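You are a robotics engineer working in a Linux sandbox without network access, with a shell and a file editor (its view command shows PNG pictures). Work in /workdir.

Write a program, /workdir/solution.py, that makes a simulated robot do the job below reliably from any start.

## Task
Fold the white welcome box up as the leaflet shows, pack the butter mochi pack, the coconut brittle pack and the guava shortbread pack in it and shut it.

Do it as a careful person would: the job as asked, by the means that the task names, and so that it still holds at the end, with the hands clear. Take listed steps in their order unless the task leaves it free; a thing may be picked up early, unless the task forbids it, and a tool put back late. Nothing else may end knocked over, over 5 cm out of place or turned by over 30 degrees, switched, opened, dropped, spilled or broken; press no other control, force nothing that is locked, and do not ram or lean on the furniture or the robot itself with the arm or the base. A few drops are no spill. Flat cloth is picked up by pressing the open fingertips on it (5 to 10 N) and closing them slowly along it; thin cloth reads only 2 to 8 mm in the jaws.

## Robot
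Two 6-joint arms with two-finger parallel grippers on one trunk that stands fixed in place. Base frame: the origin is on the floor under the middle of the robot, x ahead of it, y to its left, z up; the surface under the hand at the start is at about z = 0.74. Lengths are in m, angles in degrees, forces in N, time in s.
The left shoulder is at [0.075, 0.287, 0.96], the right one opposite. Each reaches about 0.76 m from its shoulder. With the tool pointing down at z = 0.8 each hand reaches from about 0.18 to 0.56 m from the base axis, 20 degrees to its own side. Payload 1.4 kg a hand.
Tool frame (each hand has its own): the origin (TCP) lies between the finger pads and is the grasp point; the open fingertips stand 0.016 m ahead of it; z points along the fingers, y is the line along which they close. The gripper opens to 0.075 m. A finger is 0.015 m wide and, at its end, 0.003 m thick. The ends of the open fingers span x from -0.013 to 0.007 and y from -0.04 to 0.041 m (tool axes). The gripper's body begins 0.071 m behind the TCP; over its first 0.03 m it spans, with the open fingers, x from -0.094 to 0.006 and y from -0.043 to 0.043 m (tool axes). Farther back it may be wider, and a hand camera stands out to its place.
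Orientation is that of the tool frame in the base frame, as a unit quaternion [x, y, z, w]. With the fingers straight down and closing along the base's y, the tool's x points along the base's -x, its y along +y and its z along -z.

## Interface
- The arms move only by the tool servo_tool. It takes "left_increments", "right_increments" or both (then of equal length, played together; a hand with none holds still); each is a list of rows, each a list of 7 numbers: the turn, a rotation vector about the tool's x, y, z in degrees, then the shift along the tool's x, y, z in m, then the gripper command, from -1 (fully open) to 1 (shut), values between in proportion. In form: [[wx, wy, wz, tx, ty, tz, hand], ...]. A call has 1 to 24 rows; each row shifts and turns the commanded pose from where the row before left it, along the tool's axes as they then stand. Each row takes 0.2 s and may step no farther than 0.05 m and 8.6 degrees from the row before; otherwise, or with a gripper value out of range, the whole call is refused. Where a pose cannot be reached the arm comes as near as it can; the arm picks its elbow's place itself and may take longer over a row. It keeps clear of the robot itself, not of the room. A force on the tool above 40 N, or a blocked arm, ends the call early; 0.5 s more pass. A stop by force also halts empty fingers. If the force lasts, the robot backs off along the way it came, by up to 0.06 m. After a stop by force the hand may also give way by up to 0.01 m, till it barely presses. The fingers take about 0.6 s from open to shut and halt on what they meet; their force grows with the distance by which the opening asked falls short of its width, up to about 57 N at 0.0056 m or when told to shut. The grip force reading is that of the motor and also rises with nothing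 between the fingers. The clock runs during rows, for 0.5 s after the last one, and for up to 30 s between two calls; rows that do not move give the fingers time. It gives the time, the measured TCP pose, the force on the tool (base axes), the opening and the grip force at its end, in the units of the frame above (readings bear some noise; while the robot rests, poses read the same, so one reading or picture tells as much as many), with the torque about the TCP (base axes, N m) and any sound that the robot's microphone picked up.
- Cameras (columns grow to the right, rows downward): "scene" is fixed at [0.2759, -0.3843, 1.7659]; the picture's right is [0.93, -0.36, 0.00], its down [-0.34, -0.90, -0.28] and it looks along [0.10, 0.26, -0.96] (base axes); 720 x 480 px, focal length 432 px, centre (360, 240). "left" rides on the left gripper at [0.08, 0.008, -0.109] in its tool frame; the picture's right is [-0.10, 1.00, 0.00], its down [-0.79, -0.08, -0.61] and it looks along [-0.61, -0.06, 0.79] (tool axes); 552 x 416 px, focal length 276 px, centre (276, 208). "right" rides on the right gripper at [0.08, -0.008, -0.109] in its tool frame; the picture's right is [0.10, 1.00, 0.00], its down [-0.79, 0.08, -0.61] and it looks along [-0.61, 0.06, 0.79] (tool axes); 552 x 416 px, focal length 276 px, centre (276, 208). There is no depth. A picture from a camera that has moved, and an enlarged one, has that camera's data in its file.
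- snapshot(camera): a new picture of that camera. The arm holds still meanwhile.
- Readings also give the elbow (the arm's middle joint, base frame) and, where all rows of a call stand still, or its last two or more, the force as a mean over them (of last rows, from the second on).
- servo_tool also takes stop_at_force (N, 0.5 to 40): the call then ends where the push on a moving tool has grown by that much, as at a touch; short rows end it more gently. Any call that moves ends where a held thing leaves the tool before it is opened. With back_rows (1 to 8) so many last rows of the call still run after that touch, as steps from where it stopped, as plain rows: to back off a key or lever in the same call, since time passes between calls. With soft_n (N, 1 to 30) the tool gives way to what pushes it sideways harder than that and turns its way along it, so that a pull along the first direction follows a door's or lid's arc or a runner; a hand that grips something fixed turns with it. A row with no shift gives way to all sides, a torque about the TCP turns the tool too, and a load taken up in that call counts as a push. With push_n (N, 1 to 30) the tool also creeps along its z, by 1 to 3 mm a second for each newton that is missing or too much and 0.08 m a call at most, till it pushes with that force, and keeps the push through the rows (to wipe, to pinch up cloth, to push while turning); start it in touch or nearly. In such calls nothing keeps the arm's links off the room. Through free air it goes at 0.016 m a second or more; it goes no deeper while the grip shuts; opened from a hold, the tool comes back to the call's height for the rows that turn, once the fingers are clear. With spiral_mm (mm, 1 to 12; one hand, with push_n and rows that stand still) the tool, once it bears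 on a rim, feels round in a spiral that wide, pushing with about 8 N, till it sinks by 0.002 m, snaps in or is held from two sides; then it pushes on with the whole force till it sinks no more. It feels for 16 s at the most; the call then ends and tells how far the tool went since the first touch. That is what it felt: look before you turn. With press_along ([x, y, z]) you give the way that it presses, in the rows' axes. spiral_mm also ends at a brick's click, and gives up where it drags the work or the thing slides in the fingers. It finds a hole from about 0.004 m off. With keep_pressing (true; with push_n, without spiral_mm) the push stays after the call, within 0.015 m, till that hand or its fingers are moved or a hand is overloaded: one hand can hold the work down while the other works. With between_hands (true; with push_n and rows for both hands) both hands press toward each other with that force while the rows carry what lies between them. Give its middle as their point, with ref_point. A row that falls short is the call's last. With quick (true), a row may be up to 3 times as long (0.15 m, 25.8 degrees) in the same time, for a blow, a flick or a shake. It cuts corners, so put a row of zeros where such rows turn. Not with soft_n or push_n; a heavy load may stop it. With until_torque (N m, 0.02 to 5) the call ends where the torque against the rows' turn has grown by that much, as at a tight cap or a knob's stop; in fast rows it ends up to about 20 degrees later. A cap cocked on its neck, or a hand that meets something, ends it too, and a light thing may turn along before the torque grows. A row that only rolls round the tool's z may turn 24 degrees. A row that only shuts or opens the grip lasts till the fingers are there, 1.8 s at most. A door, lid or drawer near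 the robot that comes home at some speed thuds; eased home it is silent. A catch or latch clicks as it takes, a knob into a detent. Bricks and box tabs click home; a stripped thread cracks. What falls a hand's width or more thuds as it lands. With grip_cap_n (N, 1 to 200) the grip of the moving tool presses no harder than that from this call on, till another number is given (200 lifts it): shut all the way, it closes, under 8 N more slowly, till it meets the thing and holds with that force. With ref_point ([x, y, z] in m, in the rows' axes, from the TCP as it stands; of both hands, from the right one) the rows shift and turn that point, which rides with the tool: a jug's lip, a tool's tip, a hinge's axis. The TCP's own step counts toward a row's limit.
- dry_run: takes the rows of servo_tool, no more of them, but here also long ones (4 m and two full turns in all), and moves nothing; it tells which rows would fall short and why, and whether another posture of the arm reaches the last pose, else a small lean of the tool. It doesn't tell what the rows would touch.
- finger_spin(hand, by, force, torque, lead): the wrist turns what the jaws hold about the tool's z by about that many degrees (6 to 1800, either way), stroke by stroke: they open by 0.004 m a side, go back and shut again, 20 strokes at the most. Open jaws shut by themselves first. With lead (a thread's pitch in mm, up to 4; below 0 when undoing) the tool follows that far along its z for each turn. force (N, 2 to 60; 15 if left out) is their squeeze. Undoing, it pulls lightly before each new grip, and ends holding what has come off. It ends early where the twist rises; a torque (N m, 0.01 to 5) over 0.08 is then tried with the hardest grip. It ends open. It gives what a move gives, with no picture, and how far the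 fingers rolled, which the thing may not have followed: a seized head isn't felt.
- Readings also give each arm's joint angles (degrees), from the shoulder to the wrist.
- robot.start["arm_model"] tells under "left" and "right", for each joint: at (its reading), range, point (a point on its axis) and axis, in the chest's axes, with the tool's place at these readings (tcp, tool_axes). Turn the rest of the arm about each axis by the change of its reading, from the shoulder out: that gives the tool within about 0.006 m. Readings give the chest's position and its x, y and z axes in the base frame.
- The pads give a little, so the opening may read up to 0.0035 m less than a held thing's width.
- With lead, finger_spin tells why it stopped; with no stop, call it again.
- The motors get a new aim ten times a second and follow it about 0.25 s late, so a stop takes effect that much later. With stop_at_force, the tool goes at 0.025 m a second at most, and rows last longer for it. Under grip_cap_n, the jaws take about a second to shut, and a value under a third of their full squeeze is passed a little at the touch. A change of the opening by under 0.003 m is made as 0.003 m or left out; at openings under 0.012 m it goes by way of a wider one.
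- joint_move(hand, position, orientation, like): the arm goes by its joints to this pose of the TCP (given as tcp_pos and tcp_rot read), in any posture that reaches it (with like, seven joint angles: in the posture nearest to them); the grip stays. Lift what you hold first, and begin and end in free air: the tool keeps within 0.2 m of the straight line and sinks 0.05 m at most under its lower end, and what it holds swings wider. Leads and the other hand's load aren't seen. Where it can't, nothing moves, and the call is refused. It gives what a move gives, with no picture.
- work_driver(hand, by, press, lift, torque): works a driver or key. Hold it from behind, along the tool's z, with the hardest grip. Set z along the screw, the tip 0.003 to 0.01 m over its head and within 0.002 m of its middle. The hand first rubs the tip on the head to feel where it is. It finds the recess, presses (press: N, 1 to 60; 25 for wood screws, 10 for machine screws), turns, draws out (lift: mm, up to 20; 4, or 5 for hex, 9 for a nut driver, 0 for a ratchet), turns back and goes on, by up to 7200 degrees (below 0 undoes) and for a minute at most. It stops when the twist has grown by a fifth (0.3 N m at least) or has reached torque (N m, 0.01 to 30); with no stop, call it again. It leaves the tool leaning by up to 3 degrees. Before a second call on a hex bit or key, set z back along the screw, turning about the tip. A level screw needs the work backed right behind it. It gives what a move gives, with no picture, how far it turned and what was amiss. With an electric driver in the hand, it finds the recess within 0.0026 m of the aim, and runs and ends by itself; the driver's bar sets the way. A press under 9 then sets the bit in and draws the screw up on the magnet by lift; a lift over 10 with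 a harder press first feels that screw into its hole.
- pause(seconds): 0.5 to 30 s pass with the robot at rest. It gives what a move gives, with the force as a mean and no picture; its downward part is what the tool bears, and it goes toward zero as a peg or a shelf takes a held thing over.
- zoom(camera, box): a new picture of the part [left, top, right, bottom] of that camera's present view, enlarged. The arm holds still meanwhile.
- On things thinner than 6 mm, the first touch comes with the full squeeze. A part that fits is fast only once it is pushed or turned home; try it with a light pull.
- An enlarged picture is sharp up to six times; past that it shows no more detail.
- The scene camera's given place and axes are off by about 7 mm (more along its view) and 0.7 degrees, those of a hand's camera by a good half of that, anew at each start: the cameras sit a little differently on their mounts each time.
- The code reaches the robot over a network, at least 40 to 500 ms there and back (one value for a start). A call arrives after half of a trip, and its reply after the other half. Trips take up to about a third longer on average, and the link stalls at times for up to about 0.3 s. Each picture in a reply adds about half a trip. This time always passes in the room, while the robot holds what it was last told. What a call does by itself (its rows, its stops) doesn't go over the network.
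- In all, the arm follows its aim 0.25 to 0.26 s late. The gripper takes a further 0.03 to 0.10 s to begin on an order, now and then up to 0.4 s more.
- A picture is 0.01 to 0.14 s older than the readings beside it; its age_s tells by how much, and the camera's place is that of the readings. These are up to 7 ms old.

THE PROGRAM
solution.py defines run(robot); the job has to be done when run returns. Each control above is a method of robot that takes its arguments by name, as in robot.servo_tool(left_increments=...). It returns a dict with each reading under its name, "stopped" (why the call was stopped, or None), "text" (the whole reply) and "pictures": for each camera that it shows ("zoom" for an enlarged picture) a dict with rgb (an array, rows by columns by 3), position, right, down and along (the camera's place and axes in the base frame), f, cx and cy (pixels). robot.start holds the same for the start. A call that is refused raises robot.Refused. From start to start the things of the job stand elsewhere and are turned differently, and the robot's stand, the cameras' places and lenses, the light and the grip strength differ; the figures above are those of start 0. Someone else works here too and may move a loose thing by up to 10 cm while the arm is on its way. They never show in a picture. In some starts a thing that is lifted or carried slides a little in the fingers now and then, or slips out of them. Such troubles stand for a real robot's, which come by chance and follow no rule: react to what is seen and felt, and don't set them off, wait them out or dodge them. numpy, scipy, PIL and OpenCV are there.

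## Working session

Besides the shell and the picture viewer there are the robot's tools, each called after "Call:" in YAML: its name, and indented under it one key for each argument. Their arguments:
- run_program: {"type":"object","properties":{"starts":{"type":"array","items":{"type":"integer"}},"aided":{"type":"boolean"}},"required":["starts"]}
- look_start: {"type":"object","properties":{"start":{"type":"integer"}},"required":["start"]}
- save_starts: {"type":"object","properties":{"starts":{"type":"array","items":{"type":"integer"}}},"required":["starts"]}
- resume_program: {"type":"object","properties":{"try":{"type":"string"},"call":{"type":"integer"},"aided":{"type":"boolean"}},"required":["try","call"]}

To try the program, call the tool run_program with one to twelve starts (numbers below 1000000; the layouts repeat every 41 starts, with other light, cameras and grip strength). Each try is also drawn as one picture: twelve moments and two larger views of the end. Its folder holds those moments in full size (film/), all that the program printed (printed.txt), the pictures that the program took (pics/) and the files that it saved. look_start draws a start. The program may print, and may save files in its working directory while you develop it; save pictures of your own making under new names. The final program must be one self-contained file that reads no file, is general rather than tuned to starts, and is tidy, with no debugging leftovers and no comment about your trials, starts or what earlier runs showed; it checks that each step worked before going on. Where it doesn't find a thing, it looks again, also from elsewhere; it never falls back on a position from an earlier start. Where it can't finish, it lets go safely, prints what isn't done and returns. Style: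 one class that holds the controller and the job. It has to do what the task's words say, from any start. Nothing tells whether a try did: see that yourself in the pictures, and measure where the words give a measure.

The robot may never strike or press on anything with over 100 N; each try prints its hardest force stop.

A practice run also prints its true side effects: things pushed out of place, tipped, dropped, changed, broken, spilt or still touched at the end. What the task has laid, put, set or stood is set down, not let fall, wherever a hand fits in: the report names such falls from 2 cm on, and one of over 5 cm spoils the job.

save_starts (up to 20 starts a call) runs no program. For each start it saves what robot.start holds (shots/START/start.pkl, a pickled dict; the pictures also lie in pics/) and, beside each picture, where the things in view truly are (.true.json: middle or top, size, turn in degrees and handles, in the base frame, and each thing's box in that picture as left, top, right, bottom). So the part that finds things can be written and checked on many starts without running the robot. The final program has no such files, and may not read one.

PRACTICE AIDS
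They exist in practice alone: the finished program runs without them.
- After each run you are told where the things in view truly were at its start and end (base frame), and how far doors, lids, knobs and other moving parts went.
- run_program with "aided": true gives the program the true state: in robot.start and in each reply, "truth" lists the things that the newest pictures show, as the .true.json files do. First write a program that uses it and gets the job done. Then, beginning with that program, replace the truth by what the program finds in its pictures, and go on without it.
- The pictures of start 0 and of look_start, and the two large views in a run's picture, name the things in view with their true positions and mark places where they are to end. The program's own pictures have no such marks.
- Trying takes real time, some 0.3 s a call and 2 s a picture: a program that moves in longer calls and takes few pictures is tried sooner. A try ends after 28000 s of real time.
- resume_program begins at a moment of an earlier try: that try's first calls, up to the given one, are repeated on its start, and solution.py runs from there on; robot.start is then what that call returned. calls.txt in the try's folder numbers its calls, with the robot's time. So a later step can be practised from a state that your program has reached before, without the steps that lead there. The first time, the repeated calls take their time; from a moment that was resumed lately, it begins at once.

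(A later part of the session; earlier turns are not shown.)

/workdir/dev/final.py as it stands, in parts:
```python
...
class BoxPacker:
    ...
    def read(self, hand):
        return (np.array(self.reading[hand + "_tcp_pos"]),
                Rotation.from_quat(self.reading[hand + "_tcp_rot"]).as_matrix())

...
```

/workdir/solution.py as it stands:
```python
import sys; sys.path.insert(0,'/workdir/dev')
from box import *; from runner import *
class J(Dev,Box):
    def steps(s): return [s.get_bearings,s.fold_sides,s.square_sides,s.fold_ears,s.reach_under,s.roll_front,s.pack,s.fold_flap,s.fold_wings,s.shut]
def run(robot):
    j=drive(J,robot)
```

```bash
cd /workdir/dev && sed -n 1250,1650p final.py
```

```text
        self.jaws(hand, 30, count=3, grip_cap_n=200)
        self.lift(hand)
        self.withdraw(hand)
        self.lift("right")
        self.shape = self.bent({"front wall": 90, "wall top": 85, "inner wall": 92, "right side": 90, "left side": 90,
                                "right front ear": 90, "left front ear": 90})

    def draw_down(self, p, rot):
        """Bears down on the clamped walls and eases the grip till the fingers slip and drag the inner one along."""
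        hand = "left"
        self.jaws(hand, 16, count=3, grip_cap_n=200)
        self.move(hand, [(p, rot, 16), (p, rot, 0)], count=4)
        for cap in [22] * 8 + [18] * 3 + [15, 15, 12, 12, 9, 9, 6, 6]:
            self.shift(hand, -UP * 2.5 * MM * (self.force(hand)[2] < 21), grip_cap_n=cap)
            if "click" in self.heard or self.pose(hand)[0][2] < p[2] - 11 * MM:
                break
        self.move(hand, [(self.pose(hand)[0] - UP * 2 * MM, rot)])

    def seat(self):
        """Presses the wall top down, so that the tabs go right home."""
        hand = "right"
        rot = turn(self.along(1, 0), -7) @ frame(-UP, self.along(0, 1))
        self.approach(hand, lambda: (self.at(0, -84.5, 57) - rot[:, 2] * TIP, rot), 0)
        self.touch(hand)
        p = self.pose(hand)[0]
        for load in (14, 22):
            self.move(hand, [self.bearing(hand, p, rot, -load * UP)], count=2)
        self.lift(hand)

    def roll_front(self):
        """Stands the front wall up and rolls the inner wall over till its tabs click; again if it springs back."""
        angle, self.heard = self.angle("front wall"), ""
        rows = [(-104 * cos(angle) - 14, 100 * sin(angle) - 10, 42, 0), (-58, 60, 38, 0), (-41, 72, 31, 20),
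                (-21, 79, 28, 50), (-1, 80, 28, 58), (17, 76, 28, 58), (30, 66, 28, 58), (30, 54, 26, 56), (24, 44, 23, 52)]
        for _ in range(4):
            if self.angle("wall top") > 30:
                rows = [(-12, 76, 30, 75), (10, 76, 30, 75), (35, 72, 30, 70), (46, 64, 30, 58), (38, 52, 26, 50),
                        (27, 42, 21, 46)]
            self.roll(rows)
            self.seat()
            if "click" in self.heard:
                self.shape = self.bent({"wall top": 93, "inner wall": 86})
                return
            self.shape = self.bent({"front wall": 50, "wall top": 54, "inner wall": 57})
        raise RuntimeError("the front wall's tabs did not click home")

    # ---------------------------------------------------------------- packing

    def spot_packs(self, view):
        """Notes the places of the packs that a view shows plainly, and gives their names."""
        found = {name: find_pack(view, name) for name in PACKS}
        seen = {name: place for name, (place, share) in found.items() if share > 0.75}
        self.places.update(seen)
        return set(seen)

    def survey(self, names):
        """Looks for these packs with the left hand from several sides, and last with the scene camera."""
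        missing = set(names)
        for x, y, z, roll in ((0.27, 290, 1.0, 0), (0.39, 350, 0.94, 0), (0.33, 220, 1.0, 0), (0.44, 40, 0.94, 0),
                              (0.47, 270, 0.94, 0), (0.28, 90, 1.0, 0), (0.44, 330, 0.94, 60), (0.44, 170, 0.94, -60)):
            spot = np.array([x, (self.shape[1] + y) * MM, z])
            self.hover("left", spot, frame(-UP, turn(UP, roll) @ [-1, 0, 0]), 75)
            missing -= self.spot_packs(self.view("left"))
            if not missing:
                break
        self.park("left")
        if missing:
            missing -= self.spot_packs(self.overview(np.array([0.45, 0.0, TABLE]), (300, 380)))
        if missing:
            raise RuntimeError("the %s is not to be seen" % " and the ".join(missing))

    def gap(self, goal):
        """How near (mm) the flat blank comes to the packs on its way to this place and turn."""
        way = np.linspace(self.shape[:3], goal, 8)
        rims = np.vstack([RIM_PLACE @ turn(UP, yaw)[:2, :2].T + (x, y) for x, y, yaw in way])
        return min(outside(pack_corners(*entry)[:4, :2], rims).min() for entry in self.places.items())

    def footprint(self, name):
        """The corners of a pack in the box's frame (mm)."""
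        return (pack_corners(name, self.places[name])[:4, :2] - self.shape[:2]) @ self.axes()[:2, :2]

    def stowed(self, name):
        """Whether a pack lies square in the box, clear of where the lid's wings and flap will go."""
        x, y = self.footprint(name).T
        return np.abs(x).max() < 75 and -82 < y.min() and y.max() < 90 and np.ptp(y) < PACKS[name][0][0] + 20

    def slot(self, name):
        """The places where a pack is lowered into the box, behind those that lie there, and to which it nudges them up."""
        others = [other for other in PACKS if other != name and self.stowed(other)]
        behind = max([-75] + [self.footprint(other)[:, 1].max() for other in others])
        front = max(-66, -71 + sum(PACKS[other][0][0] + 6.5 for other in others))
        half = PACKS[name][0][0] / 2
        ys = min(behind + 18 + half, 80 - half), max(front, behind - 4) + half
        return [np.r_[self.at(5, min(y, ys[0]))[:2] / MM, self.shape[2]] for y in ys]

    def clearance(self, name, pose, opening):
        """How far (mm) the gripper stays from the box and from the packs other than this one."""
        points = (pose[0] + pose[1][:, 2] * TIP) / MM + gripper_points(opening) @ pose[1].T
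        gaps = []
        for panel, rot, shift in zip(PANELS, *layout(self.shape)):
            local = (points - shift) @ rot
            gaps.append(np.maximum(outside(outline(panel), local[:, :2]), np.abs(local[:, 2] - CARD / 2) - CARD / 2).min())
        for other in set(PACKS) - {name}:
            corners = pack_corners(other, self.places[other])
            gaps.append(np.maximum(outside(corners[:4, :2], points[:, :2]), points[:, 2] - corners[4, 2]).min())
        return min(gaps)

    def pack_way(self, start, goal, grip):
        """The tool's poses that carry a pack from place to place: low over the desk, higher over the box's walls."""
        places = np.linspace(start, goal, 3 + int(max(np.linalg.norm((goal - start)[:2]) / 25, abs(goal - start)[2] / 20)))
        near = np.array([outside(pack_corners(next(iter(PACKS)), place)[:4, :2], self.walls()).min() < 35
                         or np.linalg.norm(place[:2] - self.shape[:2]) < 100 for place in places])
        return [pack_pose(place, grip, 61 if high else 32) for place, high in zip(places, near)]

    def walls(self):
        """Points (mm) along the tray's walls."""
        return np.array([self.at(*point)[:2] / MM for s in range(-90, 91, 10)
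                         for point in ((s, -92), (s, 90), (88, s), (-88, s))])

    def route(self, name, hand, goals, pitches, leans=(0,), skews=(0,)):
        """The plainest way for this hand to take a pack to one of the goals: hand, grip, start, end and opening.

        Jaws that come down askew turn the pack as they shut."""
        width, best = PACKS[name][0][0], (np.inf, None)
        choices = [(np.abs(choice) @ [0.1, 0.3, 0.12, 0.14], *choice)
                   for choice in itertools.product(pitches, leans, (0, -21, 21), skews)]
        for (cost, *grip, skew), flip in itertools.product(sorted(choices), (0, 180)):
            start, opening = self.places[name] + [0, 0, flip], width + 18 + abs(skew) / 2
            start += grip[2] * (turn(UP, start[2]) - turn(UP, start[2] + skew))[:, 0] + [0, 0, skew]
            first = pack_pose(start, grip, self.floor(name))
            if cost >= best[0] or self.room(hand, [first, pack_pose(start, grip, 32)]) < 4:
                continue
            free = self.clearance(name, first, opening)
            for (rank, goal), around in itertools.product(enumerate(goals if free > -2 else []), (0, 180)):
                twist = (goal[2] - start[2] + 90) % 180 - 90
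                end = np.r_[goal[:2], start[2] + twist - around * np.sign(twist)]
                last = pack_pose(end, grip, CARD)
                total = cost + 0.8 * max(0, 6 - free) + abs(end - start)[2] / 180 + rank / 6
                if (total < best[0] and self.room(hand, [last]) > 4 and self.clearance(name, last, width + 2) > 1
                        and self.room(hand, [first, *self.pack_way(start, end, grip), last]) > 3):
                    best = total, (hand, grip, start, end, opening)
        return best[1]

    def plan(self, name, hands=HANDS):
        """A route for a pack: into the box, or else to the free strip before it, which both hands reach."""
        stages = []
        for y, x in itertools.product((-150, -136, -200), (0, -50, 50, -100)):
            stage = np.r_[self.at(x, y)[:2] / MM, self.shape[2]]
            rim = np.linspace(*pack_corners(name, stage)[[[0, 3], [1, 2]], :2], 9).reshape(-1, 2)
            gaps = [outside(pack_corners(other, self.places[other])[:4, :2], rim).min() for other in set(PACKS) - {name}]
            if min(gaps) > 14 and np.linalg.norm(self.places[name][:2] - stage[:2]) > 25:
                stages.append(stage)
        ways = [(hand, self.slot(name)[:1], (0, 10, -10, 20)) for hand in reversed(hands)]
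        ways += [(hand, stages, (0, 12, -12, 24, -24, 34, 44), (0, 10, -10), (0, 22, -22)) for hand in hands]
        return next(filter(None, (self.route(name, *way) for way in ways)), None)

    def floor(self, name):
        """How high over the desk a pack lies (mm)."""
        return CARD * (np.abs(self.footprint(name).mean(0)).max() < 80)

    def transfer(self, name, hand, grip, start, end, opening):
        """Takes a pack with a light grip and sets it down at the end of its route."""
        width = PACKS[name][0][0]
        self.travel(hand, *pack_pose(start, grip, 34 + 8 * self.floor(name)), opening)
        self.follow(hand, [pack_pose(start, grip, self.floor(name) + up) for up in (28, 22, 10, 0)])
        self.move(hand, [(*self.command[hand], 0)], count=8, grip_cap_n=5)
        if abs(self.width(hand) - width) < 6 and self.move(hand, self.pack_way(start, end, grip), step=0.015, sweep=5):
            ends = [end]
            if np.linalg.norm(end[:2] - self.shape[:2]) < 90:
                self.glance(hand)
                ends = [np.r_[place[:2], end[2] + (place[2] - end[2] + 90) % 180 - 90] for place in self.slot(name)]
            way = [(ends[0], up) for up in (61, 45, 28)] * (len(ends) - 1) + [(ends[0], 12), (ends[-1], 6)]
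            self.follow(hand, [pack_pose(place, grip, up) for place, up in way], tries=2)
            self.follow(hand, [pack_pose(ends[-1], grip, 2 * (len(ends) - 1) - 0.5)], tries=2)
            self.places[name] = ends[-1]
        self.jaws(hand, min(75, max(self.width(hand), width) + 7), count=4)
        self.lift(hand, 70)

    def find(self, hand, name, rot):
        """Looks for a pack from over its last place, or from as near as the upright hand comes; else all around."""
        out = np.r_[self.places[name][:2] * MM, 0] - self.shoulder(hand)
        short = max(0, np.linalg.norm(out) - 0.47)
        spot = self.shoulder(hand) + out - unit(out) * short + UP * (0.865 + short / 2)
        self.hover(hand, spot, frame(-UP, -out if short > 0.05 else rot[:, 0]), 75)
        view = self.view(hand)
        if np.linalg.norm(self.places[name][:2] - self.shape[:2]) < 90:
            self.glance(hand)
        if name not in self.spot_packs(view):
            self.aside("right")
            self.survey([name])

    def pack(self):
        """Puts the packs in the box in their order; one that blocks the way goes first."""
        self.station(0.43, 15)
        self.park("right")
        self.survey(PACKS)
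        for _ in range(24):
            left = [name for name in PACKS if not self.stowed(name)]
            name, plan = next(((name, plan) for name in left for plan in [self.plan(name)] if plan), (None, None))
            if not plan:
                break
            hand, grip, start = plan[:3]
            self.aside("left" if hand == "right" else "right")
            self.find(hand, name, pack_pose(start, grip)[1])
            plan = self.plan(name, [hand])
            if plan and np.linalg.norm(self.places[name][:2] - start[:2]) < 30:
                self.transfer(name, *plan)
                self.find(hand, name, self.command[hand][1])
        if left:
            raise RuntimeError("the %s could not be packed" % " and the ".join(left))

    def aside(self, hand):
        """Parks a hand unless it is far from the box and the packs."""
        if self.pose(hand)[0][1] * (1 if hand == "left" else -1) < 0.36:
            self.park(hand)

    # ---------------------------------------------------------------- shutting

    def fold_flap(self):
        self.row = np.clip(-0.08, self.shape[1] * MM + 0.05, self.shape[1] * MM + 0.12)
        self.aside("left")
        self.crease("lid flap", 0.41, 98, 5, 53)

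    def fold_wings(self):
        self.crease("left lid wing", 0.41, 164, 3, 89)
        self.crease("right lid wing", 0.44, 164, 3, 89)

    def lid_point(self, wall, lid, x, s, out):
        """A point s from the lid's crease and so far out from its inner face, at these angles."""
        rot, shift = (part[PANELS.index("lid")] for part in layout(self.bent({"back wall": wall, "lid": lid})))
        return (rot @ [x, CREASES["lid"][1][1] + s, CARD / 2 + out] + shift) * MM

    def measure_lid(self):
        """Gives the sum of the back wall's and the lid's angles: 180 when the box is shut.

        A shut lid's rims lie on the tray's, so it is the packs that tell whether the box is open."""
        self.hover("right", self.at(40, -10, 290), frame(-UP, self.along(1, 0)), 75, 0.99)
        if len(self.spot_packs(self.look("right", "back wall"))) > 1 or self.angle("back wall") < 60:
            self.shape = self.bent({"back wall": min(self.angle("back wall"), 46), "lid": min(self.angle("lid"), 54)})
            self.measure("right", [(50, 30, 0), (50, 190, 0)], {"back wall": (0, 72, 4), "lid": (0, 64, 2)}, 290)
        else:
            self.measure("right", [(20, 130, 0), (50, 165, 0)], {"lid": (24, 100, 1)}, 165, -35)
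        return self.angle("back wall") + self.angle("lid")

    def steady(self):
        """Sets the shut left fingers against the front wall, so that the box cannot slide while the lid goes up."""
        rows = [(-18, 35, 40, 0), (-10, 25, 40, 0), (-3, 25, 40, 0)]
        self.approach("left", lambda: self.front_way(rows)[0], 0)
        self.follow("left", self.front_way(rows)[1:])

    def raise_lid(self):
        """Stands the back wall and the lid up by the near wing, which swivels in the fingers, till they stay raised."""
        hand = "right"

        def pose(wall, lean, tilt):
            swivel = turn(self.along(1, 0), lean * wall / 85 - wall) @ frame(-UP, self.along(0, 1))
            return self.lid_point(wall, 0, 79, 105, 28), turn(self.along(1, 0), wall) @ turn(self.along(0, 1), tilt) @ swivel

        grips = [(lean, -7) for lean in range(55, 20, -5)] + [(25, 0), (25, 5), (20, 5)]
        for _ in range(3):
            first, angles = self.angle("back wall"), np.linspace(self.angle("back wall"), 85, 7)
            grip = next((grip for grip in grips if self.room(hand, [pose(a, *grip) for a in angles]) > 6), grips[-1])
            self.approach(hand, lambda: pose(first, *grip), 36, 0.87)
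            self.jaws(hand, 0, count=5, grip_cap_n=14)
            if self.width(hand) > 1:
                self.follow(hand, [pose(a, *grip) for a in angles[1:]])
                self.wait(4)
                self.follow(hand, [pose(a, *grip) for a in (65, 45)])
            self.jaws(hand, 36, count=3, grip_cap_n=200)
            p, rot = self.command[hand]
            self.move(hand, [(p - rot[:, 2] * 50 * MM, rot)])
            if self.measure_lid() > 25:
                return
        raise RuntimeError("the lid would not stay raised")

    def lid_pose(self, wall, lid, clear=0.0):
        """The right tool with its shut fingers on the lid's outer face."""
        total = wall + lid
        lean = np.interp(total, (15, 50, 90, 160), (-43, -37, -25, -28))
        rot = turn(self.along(1, 0), lean) @ frame(-UP, self.along(1, 0))
        s = np.interp(total, (15, 45, 90, 150), (150, 140, 120, 95))
        hinge = self.lid_point(wall, lid, 0, 0, 0)
        out, normal = unit(self.lid_point(wall, lid, 0, 1, 0) - hinge), unit(self.lid_point(wall, lid, 0, 0, 1) - hinge)
        rot = self.eased("right", hinge + out * s * MM + UP * 0.03, rot)
        near = finger_points() @ rot.T
        near = near[near @ out < (174 - s) * MM + max(0, np.min(near @ out))]
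        tip = hinge + out * s * MM - normal * ((CARD / 2 + clear) * MM + np.max(near @ normal))
        return tip - rot[:, 2] * TIP, rot

    def swing_lid(self):
        """Goes under the raised lid with the right fingers and pushes it over, till it stands ajar over the box."""
        hand, wall, lid = "right", self.angle("back wall"), self.angle("lid")
        p, rot = self.lid_pose(wall, lid, 10)
        self.travel(hand, p + self.along(0, 1) * 42 * MM, rot, 0, max(0.91, self.lid_point(wall, lid, 0, 173, 0)[2] + 0.05))
        self.follow(hand, [(p, rot)])
        way = [self.lid_pose(*angles) for angles in np.linspace((wall, lid), (90, max(lid, 30)), 8)]
        way += [self.lid_pose(90, angle) for angle in (40, 50, 58, 66) if angle > lid]
        self.shape = self.bent({"back wall": 90, "lid": 66})
        return self.follow(hand, way, most=18)

    def tuck_way(self, rows):
        """The left tool's poses for rows of: the outer fingertip's y and z, the inner one's y, and the lid's slope."""
        def pose(y, z, inner, slope, pitch):
            top = 51.2 + (91.5 - inner) * np.tan(np.radians(slope))
            lean, width = np.degrees(np.arctan2(top - z, inner - y)), np.hypot(top - z, inner - y)
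            return self.front_pose(inner + 91.5, top + 7.5 * sin(pitch), lean, width, pitch)

        for pitch in range(0, 44, 4):
            way = [pose(*row, pitch) for row in rows]
            if self.room("left", way) > 7:
                break
        return way

    def tuck(self):
        """One left finger holds the lid down while the other tucks the flap in; the right fingers back the box up."""
        rows = [(-190, 122, -122, 24), (-119, 120, -51, 33), (-118, 104, -48, 26), (-112, 92, -45, 20),
                (-94, 83, -40, 19), (-84, 76, -34, 18.5), (-74, 72, -28, 18), (-67, 68, -22, 17),
                (-70, 62, -20, 13), (-77, 59, -22, 9), (-88, 60, -26, 4), (-100, 57, -31, 0)]
        p, rot = self.pose("left")
        self.move("left", [(p + UP * 2 * MM, rot), (p - rot[:, 2] * 60 * MM, rot)], count=2)
        self.travel("left", *self.tuck_way(rows)[0], 0.88)
        self.glance("left", "back wall")
        way = self.tuck_way(rows)
        self.follow("left", way[1:4])
        p, rot = self.pose("right")
        self.move("right", [(p + UP * 25 * MM, rot), (p + UP * 25 * MM + self.along(0, 1) * 0.1, rot)])
        rot = self.eased("right", self.at(0, 100, 80), turn(self.along(1, 0), -35) @ frame(-UP, self.along(1, 0)))
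        behind = (125, 60), (118, 38), (104, 38), (95, 38)
        self.follow("right", [(self.at(0, y, z) - rot[:, 2] * TIP, rot) for y, z in behind])
        if self.follow("left", way[4:8], tries=2, most=16) and self.follow("left", way[8:], most=20):
            self.wait(8)

    def press_lid(self):
        """Presses a lid that stands a little ajar right down."""
        def way(rot):
            return [(self.at(0, -60, z) - rot[:, 2] * TIP, rot) for z in (100, 85, 70, 60, 54, 50, 47)]

        rot = self.apart("left", way, 5)
        self.approach("left", lambda: way(rot)[0], 0, 0.87)
        self.follow("left", way(rot)[1:], most=16)
        self.wait(8)

    def shut(self):
        """Raises the lid, swings it over and tucks it in, till it stays shut with the hands clear."""
        total = 0
        self.station(0.43, 25)
        for _ in range(5):
            if total > 155:
                self.press_lid()
            else:
                self.steady()
                if total <= 25:
                    self.raise_lid()
                if self.swing_lid():
                    self.tuck()
            self.lift("left", 70)
            self.park("left", 0.88)
            if total <= 155:
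                self.shift("right", self.along(0, 1) * 35 * MM)
                self.lift("right", 80)
            self.park("right", 0.88)
            self.shape = self.bent({"back wall": 88, "lid": 92, "lid flap": 88})
            self.wait(10)
            total = self.measure_lid()
            if total > 175.5:
                self.park("right", 0.95)
                return
            self.shape = self.bent({"lid flap": 70})
        raise RuntimeError("the lid would not stay shut")

    # ---------------------------------------------------------------- the job

    def let_go(self):
        """Opens both hands a little where they are and takes them away."""
        for hand in HANDS:
            self.sent[hand], self.command[hand] = self.read(hand), self.pose(hand)
            self.jaws(hand, self.width(hand) + 10, count=4)
            self.lift(hand, 80)
        for hand in HANDS:
            self.park(hand, 0.9)

    def work(self):
        stages = {"folding the box up": (self.get_bearings, self.fold_sides, self.square_sides, self.fold_ears,
                                         self.reach_under, self.roll_front),
                  "packing it": (self.pack,),
                  "shutting it": (self.fold_flap, self.fold_wings, self.shut)}
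        for done, steps in enumerate(stages.values()):
            try:
                for step in steps:
                    step()
            except (RuntimeError, self.robot.Refused) as trouble:
                print("Not done: %s (%s)." % (", ".join(list(stages)[done:]), trouble))
                self.let_go()
                return
        print("The box is folded, packed and shut.")


def run(robot):
    BoxPacker(robot).work()
```

```bash
cd /workdir/dev && cat > t_lint.py <<'EOF'
import ast,sys,builtins,symtable
src=open(sys.argv[1]).read(); tree=ast.parse(src)
top=symtable.symtable(src,'f','exec')
glob={s.get_name() for s in top.get_symbols() if s.is_assigned() or s.is_imported() or s.is_namespace()}
used=set()
def walk(t,path):
    for s in t.get_symbols():
        n=s.get_name()
        if s.is_global() and s.is_referenced():
            used.add(n)
            if n not in glob and not hasattr(builtins,n): print('undefined',n,path)
    for c in t.get_children(): walk(c,path+[c.get_name()])
walk(top,[])
for s in top.get_symbols():
    if s.is_referenced(): used.add(s.get_name())
print('unused globals',glob-used)
cls=[n for n in tree.body if isinstance(n,ast.ClassDef)][0]
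meths={f.name for f in cls.body if isinstance(f,ast.FunctionDef)}
attrs={n.attr for n in ast.walk(cls) if isinstance(n,ast.Attribute) and isinstance(n.value,ast.Name) and n.value.id=='self' and isinstance(n.ctx,ast.Load)}
stored={n.attr for n in ast.walk(cls) if isinstance(n,ast.Attribute) and isinstance(n.value,ast.Name) and n.value.id=='self' and isinstance(n.ctx,ast.Store)}
print('unused methods',meths-attrs); print('unknown attrs',attrs-meths-stored); print('unused attrs',stored-attrs)
for f in ast.walk(tree):
    if isinstance(f,ast.FunctionDef):
        st={n.id for n in ast.walk(f) if isinstance(n,ast.Name) and isinstance(n.ctx,ast.Store)}|{a.arg for a in f.args.args}
        ld={n.id for n in ast.walk(f) if isinstance(n,ast.Name) and isinstance(n.ctx,ast.Load)}
        u=st-ld-{'_','self'}
        if u: print('unused in',f.name,u)
EOF
python t_lint.py final.py; grep -n "truth\|open(\|print(" final.py; ls /workdir/runs | tail -14
```

```text
unused globals {'hull_lines', 'run'}
unused methods {'__init__', 'work'}
unknown attrs set()
unused attrs set()
unused in search {'score'}
1327:    def footprint(self, name):
1333:        x, y = self.footprint(name).T
1339:        behind = max([-75] + [self.footprint(other)[:, 1].max() for other in others])
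1408:        return CARD * (np.abs(self.footprint(name).mean(0)).max() < 80)
1641:                print("Not done: %s (%s)." % (", ".join(list(stages)[done:]), trouble))
1644:        print("The box is folded, packed and shut.")
108_start47
109_start58
110_start20
110_start21
110_start22
110_start23
110_start24
110_start25
110_start26
110_start27
110_start28
110_start29
110_start30
110_start48
```

```bash
cd /workdir/runs && ls 110_start20 | head; for s in 20 27; do echo == $s; wc -l 110_start$s/log.txt; done; tail -40 110_start20/log.txt | cut -c1-220
```

```text
calls.txt
film
film.png
log.txt
look0046.pkl
look0063.pkl
look0065.pkl
look0087.pkl
look0090.pkl
look0092.pkl
== 20
57 110_start20/log.txt
== 27
65 110_start27/log.txt
   pitch 12 4 0 0 0; -34,96 d2 F1; -8,96 d0 F2; 20,96 d3 F-3; 39,93 d2 F-2; 63,92 d2 F-3; 86,92 d2 F-3; 104,92 d2 F-2; 138,93 d2 F0; 157,90 d2 F3; 157,88 d1 F2;  Lr66(-2,-11,-1) ls=87+9; M lbe=91+3;
 Lr74(-1,-10,-1) ls=87+9;0:88/w0/F24    pitch -0 -0 -0 -0 -0; -18,87 d3 F-1; -9,87 d1 F-1; 13,87 d1 F2; 39,87 d1 F2; 60,87 d2 F2; 80,87 d2 F2; 107,87 d1 F2; 131,87 d1 F2; 154,88 d1 F2; 154,88 d1 F1;  Ll74(-2,-11,-1) ls=8
   pitch 19 13 6 3 6; -29,87 d3 F-2; -6,87 d1 F0; 15,88 d3 F1; 38,89 d1 F-0; 61,90 d6 F-2; 86,89 d3 F1; 98,92 d6 F-2; 140,92 d3 F1; 163,87 d4 F2; 160,85 d3 F-1;  Ll53(-1,-9,-1) ls=85+11; Ll65(-1,-10,-1) ls=85+11; M lfe=8

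== fold_ears [503] t788 [0.415, -0.155] -180.0  lbe=91 lfe=88 ls=85 rbe=92 rfe=85 rs=87
 Ll84(-3,-10,-1); Lr86(-1,-9,-1); [514] t807 [0.412, -0.159] 180.0 tilt 12 bw=7 lbe=91 lfe=88 ls=85 rbe=91 rfe=85 rs=90
0,-0,-0,90,85,85,88 d2 F2; 0,-0,-0,90,85,85,88 d0 F-1; 26,8,7,91,85,86,88 d5 F-5<2,5,-1>; 39,8,7,92,85,88,88 d3 F-4; 55,7,6,91,85,88,88 d3 F-2<0,-2,0>; 69,7,6,89,85,88,88 d2 F1<-1,-2,0>;  Ll82(-1,-9,-1); M fw=37+1;
== reach_under [530] t832 [0.412, -0.158] 179.0  fw=37 lbe=91 lfe=88 ls=85 rbe=91 rfe=85 rs=89
 Lr87(-1,-9,-1);0:89/w0/F20  Ll80(-1,-10,-1);47,2,2,89,85,86,88 d1 F2; 59,3,2,89,85,87,88 d2 F0; 72,4,3,89,85,88,88 d2 F0; 88,4,3,89,85,89,89 d2 F1; 91,20,12,89,85,90,91 d1 F3; 91,51,12,89,85,94,94 d2 F4; 91,70,12,89,86,
18:90,80,100,90,91,90,90/w9/F23  Lr72(-2,-8,-1) iw=99-7;14:90,82,97,90,91,90,90/w0/F14 22:90,94,86,90,91,90,90/w0/F20 
== roll_front [604] t925 [0.412, -0.157] 179.0  fw=89 iw=86 lbe=91 lfe=90 ls=91 rbe=91 rfe=90 rs=90 wt=93
 Lr72(-2,-7,-1);<15,2,2> Lr80(-3,-12,-1); M rs=90-0; Pc(597,195,75)e(0,-14,-1) Pg(512,169,99)e(0,-11,-1) Pb(388,183,146)e(1,-9,-1)   butter mochi pack left [0, 0, 0] [388.3 183.7 146.4] [425.4 -18.2 180. ];  Pb(387,183,1
   butter mochi pack right [0, 0, 0] [428.3 -16.5 179.4] [ 420.4 -133.2  180. ];  Pg(516,168,99)e(4,-12,-1) Pb(429,-16,0)e(0,-10,0)0/1/1/1/   held 43.4 4.1;  Lr74(-1,-11,-1);1/0/0/0/1/1/   w 43.4 F 1;  Lr82(-1,-10,-1); P
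   coconut brittle pack left [0, -10, 0] [597.7 195.2  75.4] [376.8 -16.1 180. ];  Pc(596,197,75)e(0,-12,-1) Pg(511,170,99)e(0,-10,-1)2/0/2/0/   held 40.8 7.2; 1/0/1/   w 40.8 F 9;  Pc(377,-15,0)e(0,-8,-1) Pb(424,-125,0)
   coconut brittle pack right [0, 0, 0] [377.9 -15.6 180.5] [ 421.7 -186.2  180. ];  Pc(378,-16,1)e(0,-9,0) Pb(425,-125,179)e(0,-10,-1)0/1/0/1/   held 39.6 6.0;  Lr75(-0,-12,-1);1/1/1/1/0/1/   w 39.6 F 3; <-1,4,0> Lr82(-
   guava shortbread pack left [0, 0, 0] [512.  170.4  99.3] [426.9 -11.4 179.9];  Pg(513,167,99)e(1,-13,-1)0/0/0/0/   held 41.5 7.1; 0/1/0/   w 41.5 F 3;  Pc(421,-171,179)e(-4,-14,-1) Pg(426,-10,179)e(0,-10,-1) Pb(423,-1
   guava shortbread pack right [0, 0, 0] [426.6 -10.6 179.7] [ 421.5 -220.4  179.9];  Pc(426,-169,0)e(0,-12,0) Pg(428,-10,0)e(1,-10,0) Pb(425,-119,0)e(0,-12,0)0/0/0/0/   held 41.5 6.0;  Lr75(-0,-9,-1);0/0/1/0/0/0/   w 41

== pack [750] t1187 [0.427, -0.152] -179.0  fw=89 iw=86 lbe=91 lfe=90 ls=91 rbe=91 rfe=90 rs=90 wt=93
 Lr79(-1,-9,-1);<-20,79,-1> Lr87(-1,-10,-1); M rs=90+0; Lr85(-2,-12,-0);   lid flap (0, 1) ease 4.5 up 3.4; -3:0/w61/F24 -3:0/w61/F24 -3:0/w55/F25<0,-3,0> -3:0/w53/F24 -3:0/w52/F25 99:44/w36/F15<0,9,0>  Lr62(-1,-15,-1); 
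 Lr83(-4,-14,-0) lf=23+9;   lid flap (0, 1) ease 4.5 up 1.8; 0:23/w75/F25 0:23/w75/F24 0:23/w65/F25 0:25/w64/F26 0:25/w63/F26 99:35/w36/F24  Lr83(-2,-11,-1); Lr85(-0,-10,-1); M lf=35-1;
 Lr85(-2,-11,-1);   lid flap (0, 1) ease 4.5 up 1.7; 0:35/w75/F25 0:35/w75/F26 0:35/w66/F24 0:49/w56/F24 0:62/w48/F24 0:76/w39/F24 0:90/w32/F24 0:91/w31/F24 99:141/w18/F20  Lr84(-1,-11,-1); Lr85(-0,-10,-1); M lf=82-24;

== fold_flap [856] t1348 [0.407, -0.067] -180.0  fw=89 iw=86 lbe=91 lfe=90 ls=90 lf=82 rbe=91 rfe=90 rs=90 wt=93
 Lr65(1,-11,-1) lf=82-24;   left lid wing (0, -1) ease 4.3 up 4.5; -3:0/w61/F21 -3:0/w61/F23 -3:0/w51/F24 -3:2/w51/F23 99:20/w34/F16  Lr81(-2,-11,-1) lf=81-23; Lr86(-1,-11,-1) lf=81-23; M llw=20-2;
 Lr85(-1,-10,-1) lf=81-23;   left lid wing (0, 1) ease 4.3 up 2.3; 0:20/w75/F22 0:20/w75/F23 0:20/w67/F24 0:22/w66/F23 99:119/w29/F19  Lr82(1,-12,-1) lf=81-23; Lr85(-1,-11,-2) lf=81-23; M llw=68-2;
 Lr87(0,-10,-1) lf=81-23;   left lid wing (0, 1) ease 4.3 up 2.2; 0:68/w75/F23 0:68/w75/F22 9:68/w71/F23 16:75/w67/F27 23:90/w60/F25 29:102/w54/F22 34:119/w43/F22 36:135/w33/F20 33:150/w25/F24 17:167/w19/F23 99:167/w19/F
 Lr81(-0,-9,-1) lf=81-23;<29,-6,1> Lr87(0,-10,-1) lf=81-23; M rs=90-0; Lr64(2,-12,-1) lf=81-23;   right lid wing (0, 1) ease 4.4 up 2.7; -3:0/w62/F23 -3:0/w62/F22 -3:0/w52/F24 -3:2/w51/F26 -3:2/w51/F26 99:18/w36/F14  Lr8
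 Lr68(-0,-12,-1) lf=81-23;   right lid wing (0, 1) ease 4.4 up 3.0; 0:18/w75/F23 0:18/w75/F26 0:18/w66/F21 0:19/w63/F25 0:19/w63/F24 99:60/w40/F17<4,4,3>  Lr85(-1,-11,-1) lf=81-23; Lr77(-1,-11,-1) lf=81-23; M rlw=34-0;
 Lr69(0,-12,-1) lf=81-23;   right lid wing (0, 1) ease 4.4 up 3.5; 0:34/w75/F22 0:34/w75/F24 0:34/w66/F22 0:36/w60/F26 0:37/w60/F25 99:116/w27/F18  Lr85(-1,-12,-1) lf=81-23; Lr78(-1,-12,-1) lf=81-23; M rlw=66+0;
 Lr69(-0,-11,-1) lf=81-23;   right lid wing (0, 1) ease 4.4 up 2.7; 0:66/w75/F20 0:66/w75/F22 9:66/w71/F25 16:68/w67/F24 23:77/w60/F24 29:86/w54/F20 32:106/w42/F19 32:120/w32/F19 32:130/w26/F22 17:161/w17/F24 99:161/w17/

== fold_wings [1087] t1705 [0.441, -0.069] -175.0  fw=89 iw=86 lbe=90 lfe=90 llw=96 ls=90 lf=81 rbe=91 rfe=90 rlw=92 rs=90 wt=93
 Ll74(-2,-10,-1) lf=81-23;   grip (30, -7);  Lr87(-3,-10,-1) lf=81-23;3,-1,81 d5 F-4; 10,3,81 d9 F-2<-1,2,-1>; 10,7,81 d2 F-2<2,3,1>; 10,5,81 d2 F-1; 10,3,81 d1 F-1; 10,3,81 d2 F-0; 10,14,81 d5 F3; 10,9,81 d4 F2;  Lr84(-
90,70,81 d3 F3; 90,70,81 d1 F2; 90,70,81 d2 F-0; 90,70,81 d2 F-2;  [1150] t1805 [0.441, -0.066] -176.0  bw=90 fw=89 iw=86 lbe=90 lfe=90 llw=96 ls=90 l=70 lf=81 rbe=91 rfe=90 rlw=92 rs=90 wt=93
90,71,81 d0 F-1; 90,72,85 d1 F0; 86,77,96 d1 F0; 86,78,111 d0 F1; 86,80,110 d3 F2; 86,84,104 d3 F1; 88,87,91 d6 F1; 90,89,91 d2 F1;  [1163] t1826 [0.441, -0.066] -176.0  bw=90 fw=89 iw=86 lbe=90 lfe=90 llw=96 ls=90 l=90 
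 Lr73(0,-11,-1); Lr74(0,-12,-1); Lr70(-0,-9,-1); M l=88+0; [1178] t1862 [0.441, -0.066] -176.0  bw=87 fw=89 iw=86 lbe=89 lfe=90 llw=96 ls=90 l=88 lf=90 rbe=90 rfe=90 rlw=92 rs=90 wt=93
 Ll69(-3,-11,-1) lf=90-20;87,88,90 d1 F2; 87,88,90 d1 F1; 87,89,89 d1 F1; 87,92,88 d1 F1; 87,93,87 d1 F2; 87,94,86 d0 F2;  Lr86(-1,-12,-1); Lr85(0,-11,-1); Lr88(-0,-10,-1); M l=94-0; [1205] t1920 [0.441, -0.066] -176.0  

== shut [1207] t1926 [0.441, -0.066] -176.0  bw=88 fw=89 iw=86 lbe=90 lfe=90 llw=96 ls=90 l=94 lf=85 rbe=90 rfe=90 rlw=92 rs=90 wt=93
```

```bash
cd /workdir/dev && cat runner.py | head -120
```

```text
from eyes import CREASES, PANELS, HANDS, wrap
import sys, pickle, glob, os, numpy as np
np.set_printoptions(precision=1,suppress=True,linewidth=200)
class Proxy:
    def __init__(s,r): s._r=r; s.n=0; s.start=r.start; s.Refused=r.Refused; s.truth={}; s.eat(r.start); s.last=''
    def eat(s,rep):
        for t in rep.get('truth',[]): s.truth[t['name'].replace('white welcome box','').strip() or 'box']=t
        if 't' in rep: s.t=rep['t']
    def __getattr__(s,k):
        f=getattr(s._r,k)
        def g(**kw):
            s.n+=1; rep=f(**kw); s.eat(rep)
            for pic in rep.get('pictures',{}).values(): s.picture=np.array(pic['rgb'],'u1')
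            ex=[l for l in rep.get('text','').split('\n') if k in ('servo_tool','pause') and not l.startswith(tuple(h+x for h in ('left','right') for x in ('_',' joints allow'))+('t:','chest','stops so'))]
            for l in ex:
                l=l.replace('hand out of reach, approached as far as the arm can','').replace('(1 is at the shoulder)','').replace('; the commanded pose is now the measured one','').replace('(the readings are from after the stop)','')
                if 'hardest press' in l: continue
                if l[-50:-30]!=s.last or 'stopped' in l or len(l)<60: print(' >>%d'%s.n,l[:100])
                s.last=l[-50:-30]
            return rep
        return g
def short(n): return ''.join(w[0] for w in n.split())
class Dev:
    verbose=True
    def note(s,*w):
        if isinstance(w[0],str) and w[0] in HANDS: print(w[1][5:9],end=' ')
        else: print('  ',*w,end='; ')
    def true(s,n): return s.robot.truth.get(n,{}).get('now',0.0)
    def trace(s,name,miss,hand='right'):
        if name is None:
            f=sys._getframe(2); c=f.f_code.co_name
            name=f.f_locals['name'] if c in('bend_over','fold_ear') else 'wall top' if c in('reach_under','roll') else 'descent' if c=='transfer' else 'lid' if c in('raise_lid','swing_lid','tuck','press_lid') else None
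        if not s.verbose or name is None: return
        if name=='descent': print('%.0f'%(1000*np.linalg.norm(miss[:2])),end='/'); return
        names={'wall top':('front wall','wall top','inner wall','right side','left side','right front ear','left front ear'),'lid':('back wall','lid','lid flap')}.get(name,(name,)+((CREASES[name][0],) if 'ear' in name else ()))
        a=','.join('%.0f'%s.true(n) for n in names)
        if miss is None: print('| rest',a,s.drift())
        elif isinstance(miss,np.ndarray): print('%s d%.0f F%.0f%s;'%(a,1000*np.linalg.norm(miss),s.force(hand)[2],s.drift()),end=' ')
        else: print('%d:%s/w%.0f/F%.0f%s'%(miss,a,s.width(hand),s.force(hand)[2],s.drift()),end=' ')
    def truepose(s):
        T=s.robot.truth; return np.r_[np.array(T['box']['centre'][:2])*1000,T['box']['yaw']%360]
    def drift(s):
        b=s.robot.truth['box']; now=np.r_[np.array(b['centre'][:2])*1000,b['yaw']%360]; d=now-getattr(s,'seen',now)
        if np.abs(d).max()<2 and hasattr(s,'seen'): return ''
        s.seen=now; return '<%d,%d,%d>'%tuple(d.round())
    def state(s,tag=''):
        T=s.robot.truth; b=T['box']; s.drift()
        print(tag,'[%d] t%.0f'%(s.robot.n,s.robot.t),b['centre'][:2],b['yaw'],'tilt %d'%b['tilt'] if b['tilt'] else '',' '.join('%s=%.0f'%(short(n),t['now']) for n,t in sorted(T.items()) if abs(t.get('now',0))>1.5))
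    cheat=False
    def trueshape(s):
        sh=s.shape.copy(); sh[:3]=s.truepose()
        for k,n in enumerate(CREASES):
            if n in s.robot.truth: sh[3+k]=s.true(n)
        return sh
    def fit(s,view,loose):
        prior=s.shape.copy(); out=super().fit(view,loose); shape,_,share=out
        if 'box' not in s.robot.truth: true=None; print('  look %.2f'%share,shape.round(),end=';')
        else:
            if s.peek or loose: s.robot.snapshot(camera='scene')
            true=s.trueshape(); d=shape-true; d[2]=wrap(d[2]); print(s.drift(),end='')
            print(' L%s%.0f(%.0f,%.0f,%.0f)'%(view.get('hand','s')[0],100*share,*d[:3]),*['%s=%.0f%+.0f'%(short(n),true[3+k],d[3+k]) for k,n in enumerate(CREASES) if abs(d[3+k])>7 and n not in loose],end=';')
        pickle.dump(dict(views=[{k:v for k,v in view.items() if k not in('light','blue','blind','rgb')}],prior=prior,loose=loose,true=true,found=shape.copy()),open('look%04d.pkl'%s.robot.n,'wb'))
        return out
    peek=False
    def measure(s,hand,spots,ranges,*a):
        super().measure(hand,spots,ranges,*a)
        print(' M',*['%s=%.0f%+.0f'%(short(n),s.true(n),s.angle(n)-s.true(n)) for n in ranges],end=';')
    def spot_packs(s,view):
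        seen=super().spot_packs(view)
        pickle.dump(dict(views=[{k:v for k,v in view.items() if k not in('light','blue','blind','rgb')}|{'raw':s.robot.picture}],truth={n:t for n,t in s.robot.truth.items() if 'pack' in n},seen=seen),open('pack%04d.pkl'%s.robot.n,'wb'))
        for n in seen:
            t=s.robot.truth.get(n); p=s.places[n]
            print(' P%s(%d,%d,%d)'%(n[0],*p[:2],p[2]%180)+('e(%d,%d,%d)'%(*(p[:2]-np.array(t['centre'][:2])*1000),(p[2]-t.get('yaw',0))%180-90) if t else ''),end='')
        return seen
    def view(s,hand):
        v=super().view(hand); v['raw']=s.robot.picture; return v
    def save(s,step):
        d={k:v for k,v in s.__dict__.items() if k!='robot'}; d['_n']=s.robot.n; d['_step']=step; d['_truth']=s.robot.truth
        pickle.dump(d,open('/workdir/ckpt/t%.1f_%s.pkl'%(s.robot.t,key(s.reading)),'wb'))
    def load(s):
        st=s.robot.start; ds=[pickle.load(open(f,'rb')) for f in sorted(glob.glob('/workdir/ckpt/t*.pkl'),key=os.path.getmtime)[::-1] if abs(float(f.split('/t')[-1].split('_')[0])-st['t'])<0.35]
        d=min(ds,key=lambda d:round(sum(np.abs(np.subtract(d['reading'][k],st[k])).sum() for k in ('right_tcp_pos','left_tcp_pos','chest position')),3))
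        s.robot.n=d.pop('_n'); step=d.pop('_step'); s.robot.truth={**d.pop('_truth'),**s.robot.truth}; s.__dict__.update(d)
        for a in s.arms.values(): a['range'][2,0]=np.radians(2)
        return step
def key(r): return '%d'%np.random.default_rng().integers(1e6)
def drive(cls,robot,until=None,first=None):
    import traceback
    out=sys.stdout; sys.stdout=open('log.txt','w',buffering=1); p=Proxy(robot); j=None; done=[]
    try:
        if robot.start['t']>0:
            j=cls.__new__(cls); j.robot=p; k=j.load(); names=[f.__name__ for f in j.steps()]
            k=names.index(first) if first else names.index(k)+1
        else: j=cls(p); k=0
        for f in j.steps()[k:]:
            f(); j.reading=p.pause(seconds=0.5); j.save(f.__name__); j.state('\n== '+f.__name__); done.append('%s@%d'%(f.__name__,p.n))
            if f.__name__==until: break
    except RuntimeError as e: print('FAIL',e); done.append('FAIL %s'%e)
    except Exception: done.append(traceback.format_exc()[-500:]); print(done[-1])
    sys.stdout=out; print(*done)
    if 'box' in p.truth: j.state()
    return j
```

```bash
cd /workdir && cp dev/final.py solution.py && cp dev/final.py dev/final_v1.py && python -c "import solution" && rm -rf __pycache__
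```

```text
(no output)
```

Call:
run_program:
  starts: [31,32,33,34,35,36,37,38,39,40]

```text
start 31: the program ran to its end; ended at 2214 s after 1275 calls; force stops 1, the hardest at 46 N; side effects: none; picture: runs/111_start31/film.png
truly, at the start (base frame, m): white welcome box middle [0.469, -0.236, 0.741], turned -178.0 degrees; butter mochi pack middle [0.435, 0.069, 0.751], turned -76.0 degrees; white welcome box inside top [0.47, -0.238, 0.743], turned -178.0 degrees; coconut brittle pack middle [0.577, 0.065, 0.749], turned -99.0 degrees; guava shortbread pack middle [0.496, -0.006, 0.75], turned -93.0 degrees; white welcome box right front ear middle [0.355, -0.123, 0.741], turned to -0.0 degrees (shut 90.0, open 0.0); white welcome box right side middle [0.359, -0.24, 0.741], turned to 0.0 degrees (shut 90.0, open 0.0); white welcome box inner wall middle [0.463, -0.066, 0.741], turned to 0.0 degrees (shut 90.0, open 0.0); white welcome box wall top middle [0.464, -0.093, 0.741], turned to -0.0 degrees (shut 90.0, open 0.0); white welcome box front wall middle [0.465, -0.121, 0.741], turned to -0.0 degrees (shut 90.0, open 0.0); white welcome box right back ear middle [0.363, -0.355, 0.741], turned to 0.0 degrees (shut 90.0, open 0.0); white welcome box back wall middle [0.474, -0.352, 0.741], turned to -0.0 degrees (shut 90.0, open 0.0); white welcome box left front ear middle [0.576, -0.115, 0.741], turned to -0.0 degrees (shut 90.0, open 0.0); white welcome box left side middle [0.58, -0.232, 0.741], turned to 0.0 degrees (shut 90.0, open 0.0); white welcome box right lid wing middle [0.377, -0.469, 0.741], turned to 0.0 degrees (shut 90.0, open 0.0); white welcome box left back ear middle [0.584, -0.347, 0.741], turned to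 0.0 degrees (shut 90.0, open 0.0)
truly, at the end (base frame, m): white welcome box middle [0.443, -0.108, 0.741], turned 179.0 degrees; butter mochi pack middle [0.459, -0.066, 0.754], turned -93.0 degrees; white welcome box inside top [0.443, -0.11, 0.743], turned 179.0 degrees; coconut brittle pack middle [0.457, -0.109, 0.752], turned -93.0 degrees; guava shortbread pack middle [0.452, -0.157, 0.753], turned -91.0 degrees; white welcome box right back ear middle [0.383, -0.195, 0.765], turned to 89.5 degrees (shut 90.0, open 0.0); white welcome box back wall middle [0.441, -0.201, 0.766], turned to 87.5 degrees (shut 90.0, open 0.0); white welcome box right lid wing middle [0.362, -0.111, 0.768], turned to 92.5 degrees (shut 90.0, open 0.0); white welcome box left back ear middle [0.501, -0.198, 0.765], turned to 89.4 degrees (shut 90.0, open 0.0); white welcome box right side middle [0.357, -0.106, 0.766], turned to 91.6 degrees (shut 90.0, open 0.0); white welcome box lid middle [0.443, -0.115, 0.787], turned to 94.3 degrees (shut 90.0, open 0.0); white welcome box left lid wing middle [0.523, -0.114, 0.768], turned to 98.2 degrees (shut 90.0, open 0.0); white welcome box left side middle [0.53, -0.11, 0.766], turned to 90.2 degrees (shut 90.0, open 0.0)
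truly, parts that move: white welcome box right front ear turns from 90 (shut) to 0 (open) degrees: -0 at the start, -68.2 to 160.8 on the way, 89.6 at the end; white welcome box right side turns from 90 (shut) to 0 (open) degrees: 0 at the start, 0 to 157.7 on the way, 91.6 at the end; white welcome box inner wall turns from 90 (shut) to 0 (open) degrees: 0 at the start, -0.1 to 110 on the way, 85.8 at the end; white welcome box wall top turns from 90 (shut) to 0 (open) degrees: -0 at the start, -0.1 to 97.9 on the way, 93.4 at the end; white welcome box front wall turns from 90 (shut) to 0 (open) degrees: -0 at the start, -0 to 90.6 on the way, 89.4 at the end; white welcome box right back ear turns from 90 (shut) to 0 (open) degrees: 0 at the start, -68.1 to 158.2 on the way, 89.5 at the end; white welcome box back wall turns from 90 (shut) to 0 (open) degrees: -0 at the start, -0.2 to 90.5 on the way, 87.5 at the end; white welcome box left front ear turns from 90 (shut) to 0 (open) degrees: -0 at the start, -78.9 to 161.7 on the way, 89.6 at the end
The box is folded, packed and shut.

start 32: the program ran to its end; ended at 2040 s after 1328 calls; force stops 3, the hardest at 42 N; side effects: none; picture: runs/111_start32/film.png
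truly, at the start (base frame, m): white welcome box middle [0.372, -0.23, 0.741], turned 171.0 degrees; butter mochi pack middle [0.335, 0.074, 0.751], turned 158.0 degrees; white welcome box inside top [0.372, -0.232, 0.743], turned 171.0 degrees; coconut brittle pack middle [0.538, 0.105, 0.749], turned -13.0 degrees; guava shortbread pack middle [0.438, 0.084, 0.75], turned -178.0 degrees; white welcome box right side middle [0.263, -0.213, 0.741], turned to 0.0 degrees (shut 90.0, open 0.0); white welcome box right front ear middle [0.281, -0.097, 0.741], turned to -0.0 degrees (shut 90.0, open 0.0); white welcome box front wall middle [0.39, -0.116, 0.741], turned to -0.0 degrees (shut 90.0, open 0.0); white welcome box wall top middle [0.395, -0.089, 0.741], turned to -0.0 degrees (shut 90.0, open 0.0); white welcome box inner wall middle [0.399, -0.062, 0.741], turned to 0.0 degrees (shut 90.0, open 0.0); white welcome box right back ear middle [0.245, -0.327, 0.741], turned to 0.0 degrees (shut 90.0, open 0.0); white welcome box back wall middle [0.354, -0.345, 0.741], turned to -0.0 degrees (shut 90.0, open 0.0); white welcome box left side middle [0.482, -0.248, 0.741], turned to 0.0 degrees (shut 90.0, open 0.0); white welcome box left front ear middle [0.5, -0.131, 0.741], turned to -0.0 degrees (shut 90.0, open 0.0); white welcome box left back ear middle [0.463, -0.361, 0.741], turned to 0.0 degrees (shut 90.0, open 0.0); white welcome box right lid wing middle [0.237, -0.441, 0.741], turned to 0.0 degrees (shut 90.0, open 0.0)
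truly, at the end (base frame, m): white welcome box middle [0.431, -0.105, 0.741], turned 174.0 degrees; butter mochi pack middle [0.437, -0.063, 0.754], turned 84.0 degrees; white welcome box inside top [0.431, -0.107, 0.743], turned 174.0 degrees; coconut brittle pack middle [0.435, -0.106, 0.752], turned -95.0 degrees; guava shortbread pack middle [0.426, -0.156, 0.753], turned 84.0 degrees; white welcome box right lid wing middle [0.307, -0.323, 0.742], turned to 1.4 degrees (shut 90.0, open 0.0); white welcome box lid flap middle [0.397, -0.425, 0.759], turned to 62.2 degrees (shut 90.0, open 0.0); white welcome box lid middle [0.407, -0.33, 0.741], turned to 0.0 degrees (shut 90.0, open 0.0); white welcome box left lid wing middle [0.489, -0.342, 0.76], turned to 89.7 degrees (shut 90.0, open 0.0); white welcome box right back ear middle [0.363, -0.187, 0.765], turned to 90.1 degrees (shut 90.0, open 0.0); white welcome box back wall middle [0.419, -0.22, 0.741], turned to -0.0 degrees (shut 90.0, open 0.0); white welcome box left back ear middle [0.481, -0.199, 0.765], turned to 91.6 degrees (shut 90.0, open 0.0); white welcome box right side middle [0.346, -0.096, 0.766], turned to 91.6 degrees (shut 90.0, open 0.0); red syrup bottle middle [0.51, -0.665, 0.803], turned -94.0 degrees; white welcome box left side middle [0.517, -0.114, 0.766], turned to 90.4 degrees (shut 90.0, open 0.0)
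truly, parts that move: white welcome box right side turns from 90 (shut) to 0 (open) degrees: 0 at the start, 0 to 159.9 on the way, 91.6 at the end; white welcome box right front ear turns from 90 (shut) to 0 (open) degrees: -0 at the start, -75.4 to 153.5 on the way, 89.6 at the end; white welcome box front wall turns from 90 (shut) to 0 (open) degrees: -0 at the start, -0 to 90.9 on the way, 89.4 at the end; white welcome box wall top turns from 90 (shut) to 0 (open) degrees: -0 at the start, -0 to 98.3 on the way, 92.3 at the end; white welcome box inner wall turns from 90 (shut) to 0 (open) degrees: 0 at the start, 0 to 112.3 on the way, 86.8 at the end; white welcome box right back ear turns from 90 (shut) to 0 (open) degrees: 0 at the start, -75.3 to 157.8 on the way, 90.1 at the end; white welcome box back wall turns from 90 (shut) to 0 (open) degrees: -0 at the start, -0.4 to 6.9 on the way, -0 at the end; white welcome box left side turns from 90 (shut) to 0 (open) degrees: 0 at the start, 0 to 161.6 on the way, 90.4 at the end
Not done: shutting it (the right lid wing would not fold up).

start 33: the program ran to its end; ended at 1903 s after 1142 calls; force stops 1, the hardest at 50 N; side effects: none; picture: runs/111_start33/film.png
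truly, at the start (base frame, m): white welcome box middle [0.472, -0.082, 0.741], turned -165.0 degrees; butter mochi pack middle [0.381, 0.182, 0.751], turned -19.0 degrees; white welcome box inside top [0.472, -0.083, 0.743], turned -165.0 degrees; coconut brittle pack middle [0.584, 0.298, 0.749], turned 109.0 degrees; guava shortbread pack middle [0.498, 0.207, 0.75], turned -78.0 degrees; white welcome box right side middle [0.365, -0.111, 0.741], turned to 0.0 degrees (shut 90.0, open 0.0); white welcome box right front ear middle [0.334, 0.002, 0.741], turned to -0.0 degrees (shut 90.0, open 0.0); white welcome box right back ear middle [0.396, -0.222, 0.741], turned to 0.0 degrees (shut 90.0, open 0.0); white welcome box front wall middle [0.441, 0.03, 0.741], turned to -0.0 degrees (shut 90.0, open 0.0); white welcome box wall top middle [0.434, 0.056, 0.741], turned to -0.0 degrees (shut 90.0, open 0.0); white welcome box inner wall middle [0.427, 0.082, 0.741], turned to 0.0 degrees (shut 90.0, open 0.0); white welcome box back wall middle [0.503, -0.193, 0.741], turned to -0.0 degrees (shut 90.0, open 0.0); white welcome box right lid wing middle [0.436, -0.33, 0.741], turned to 0.0 degrees (shut 90.0, open 0.0); white welcome box left side middle [0.579, -0.052, 0.741], turned to 0.0 degrees (shut 90.0, open 0.0); white welcome box left front ear middle [0.547, 0.061, 0.741], turned to -0.0 degrees (shut 90.0, open 0.0); white welcome box lid middle [0.532, -0.3, 0.741], turned to 0.0 degrees (shut 90.0, open 0.0)
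truly, at the end (base frame, m): white welcome box middle [0.443, -0.034, 0.741], turned 179.0 degrees; butter mochi pack middle [0.44, 0.011, 0.754], turned -94.0 degrees; white welcome box inside top [0.442, -0.036, 0.743], turned 179.0 degrees; coconut brittle pack middle [0.441, -0.035, 0.752], turned 90.0 degrees; guava shortbread pack middle [0.439, -0.086, 0.753], turned -91.0 degrees; white welcome box right back ear middle [0.383, -0.122, 0.765], turned to 89.5 degrees (shut 90.0, open 0.0); red syrup bottle middle [0.61, -0.515, 0.803], turned -94.0 degrees; white welcome box back wall middle [0.441, -0.127, 0.766], turned to 87.4 degrees (shut 90.0, open 0.0); blue syrup bottle middle [0.61, -0.597, 0.803], turned -87.0 degrees; white welcome box left back ear middle [0.501, -0.123, 0.765], turned to 89.5 degrees (shut 90.0, open 0.0); white welcome box right lid wing middle [0.361, -0.037, 0.77], turned to 91.7 degrees (shut 90.0, open 0.0); white welcome box right front ear middle [0.387, 0.055, 0.765], turned to 89.6 degrees (shut 90.0, open 0.0); white welcome box right side middle [0.357, -0.033, 0.766], turned to 91.6 degrees (shut 90.0, open 0.0)
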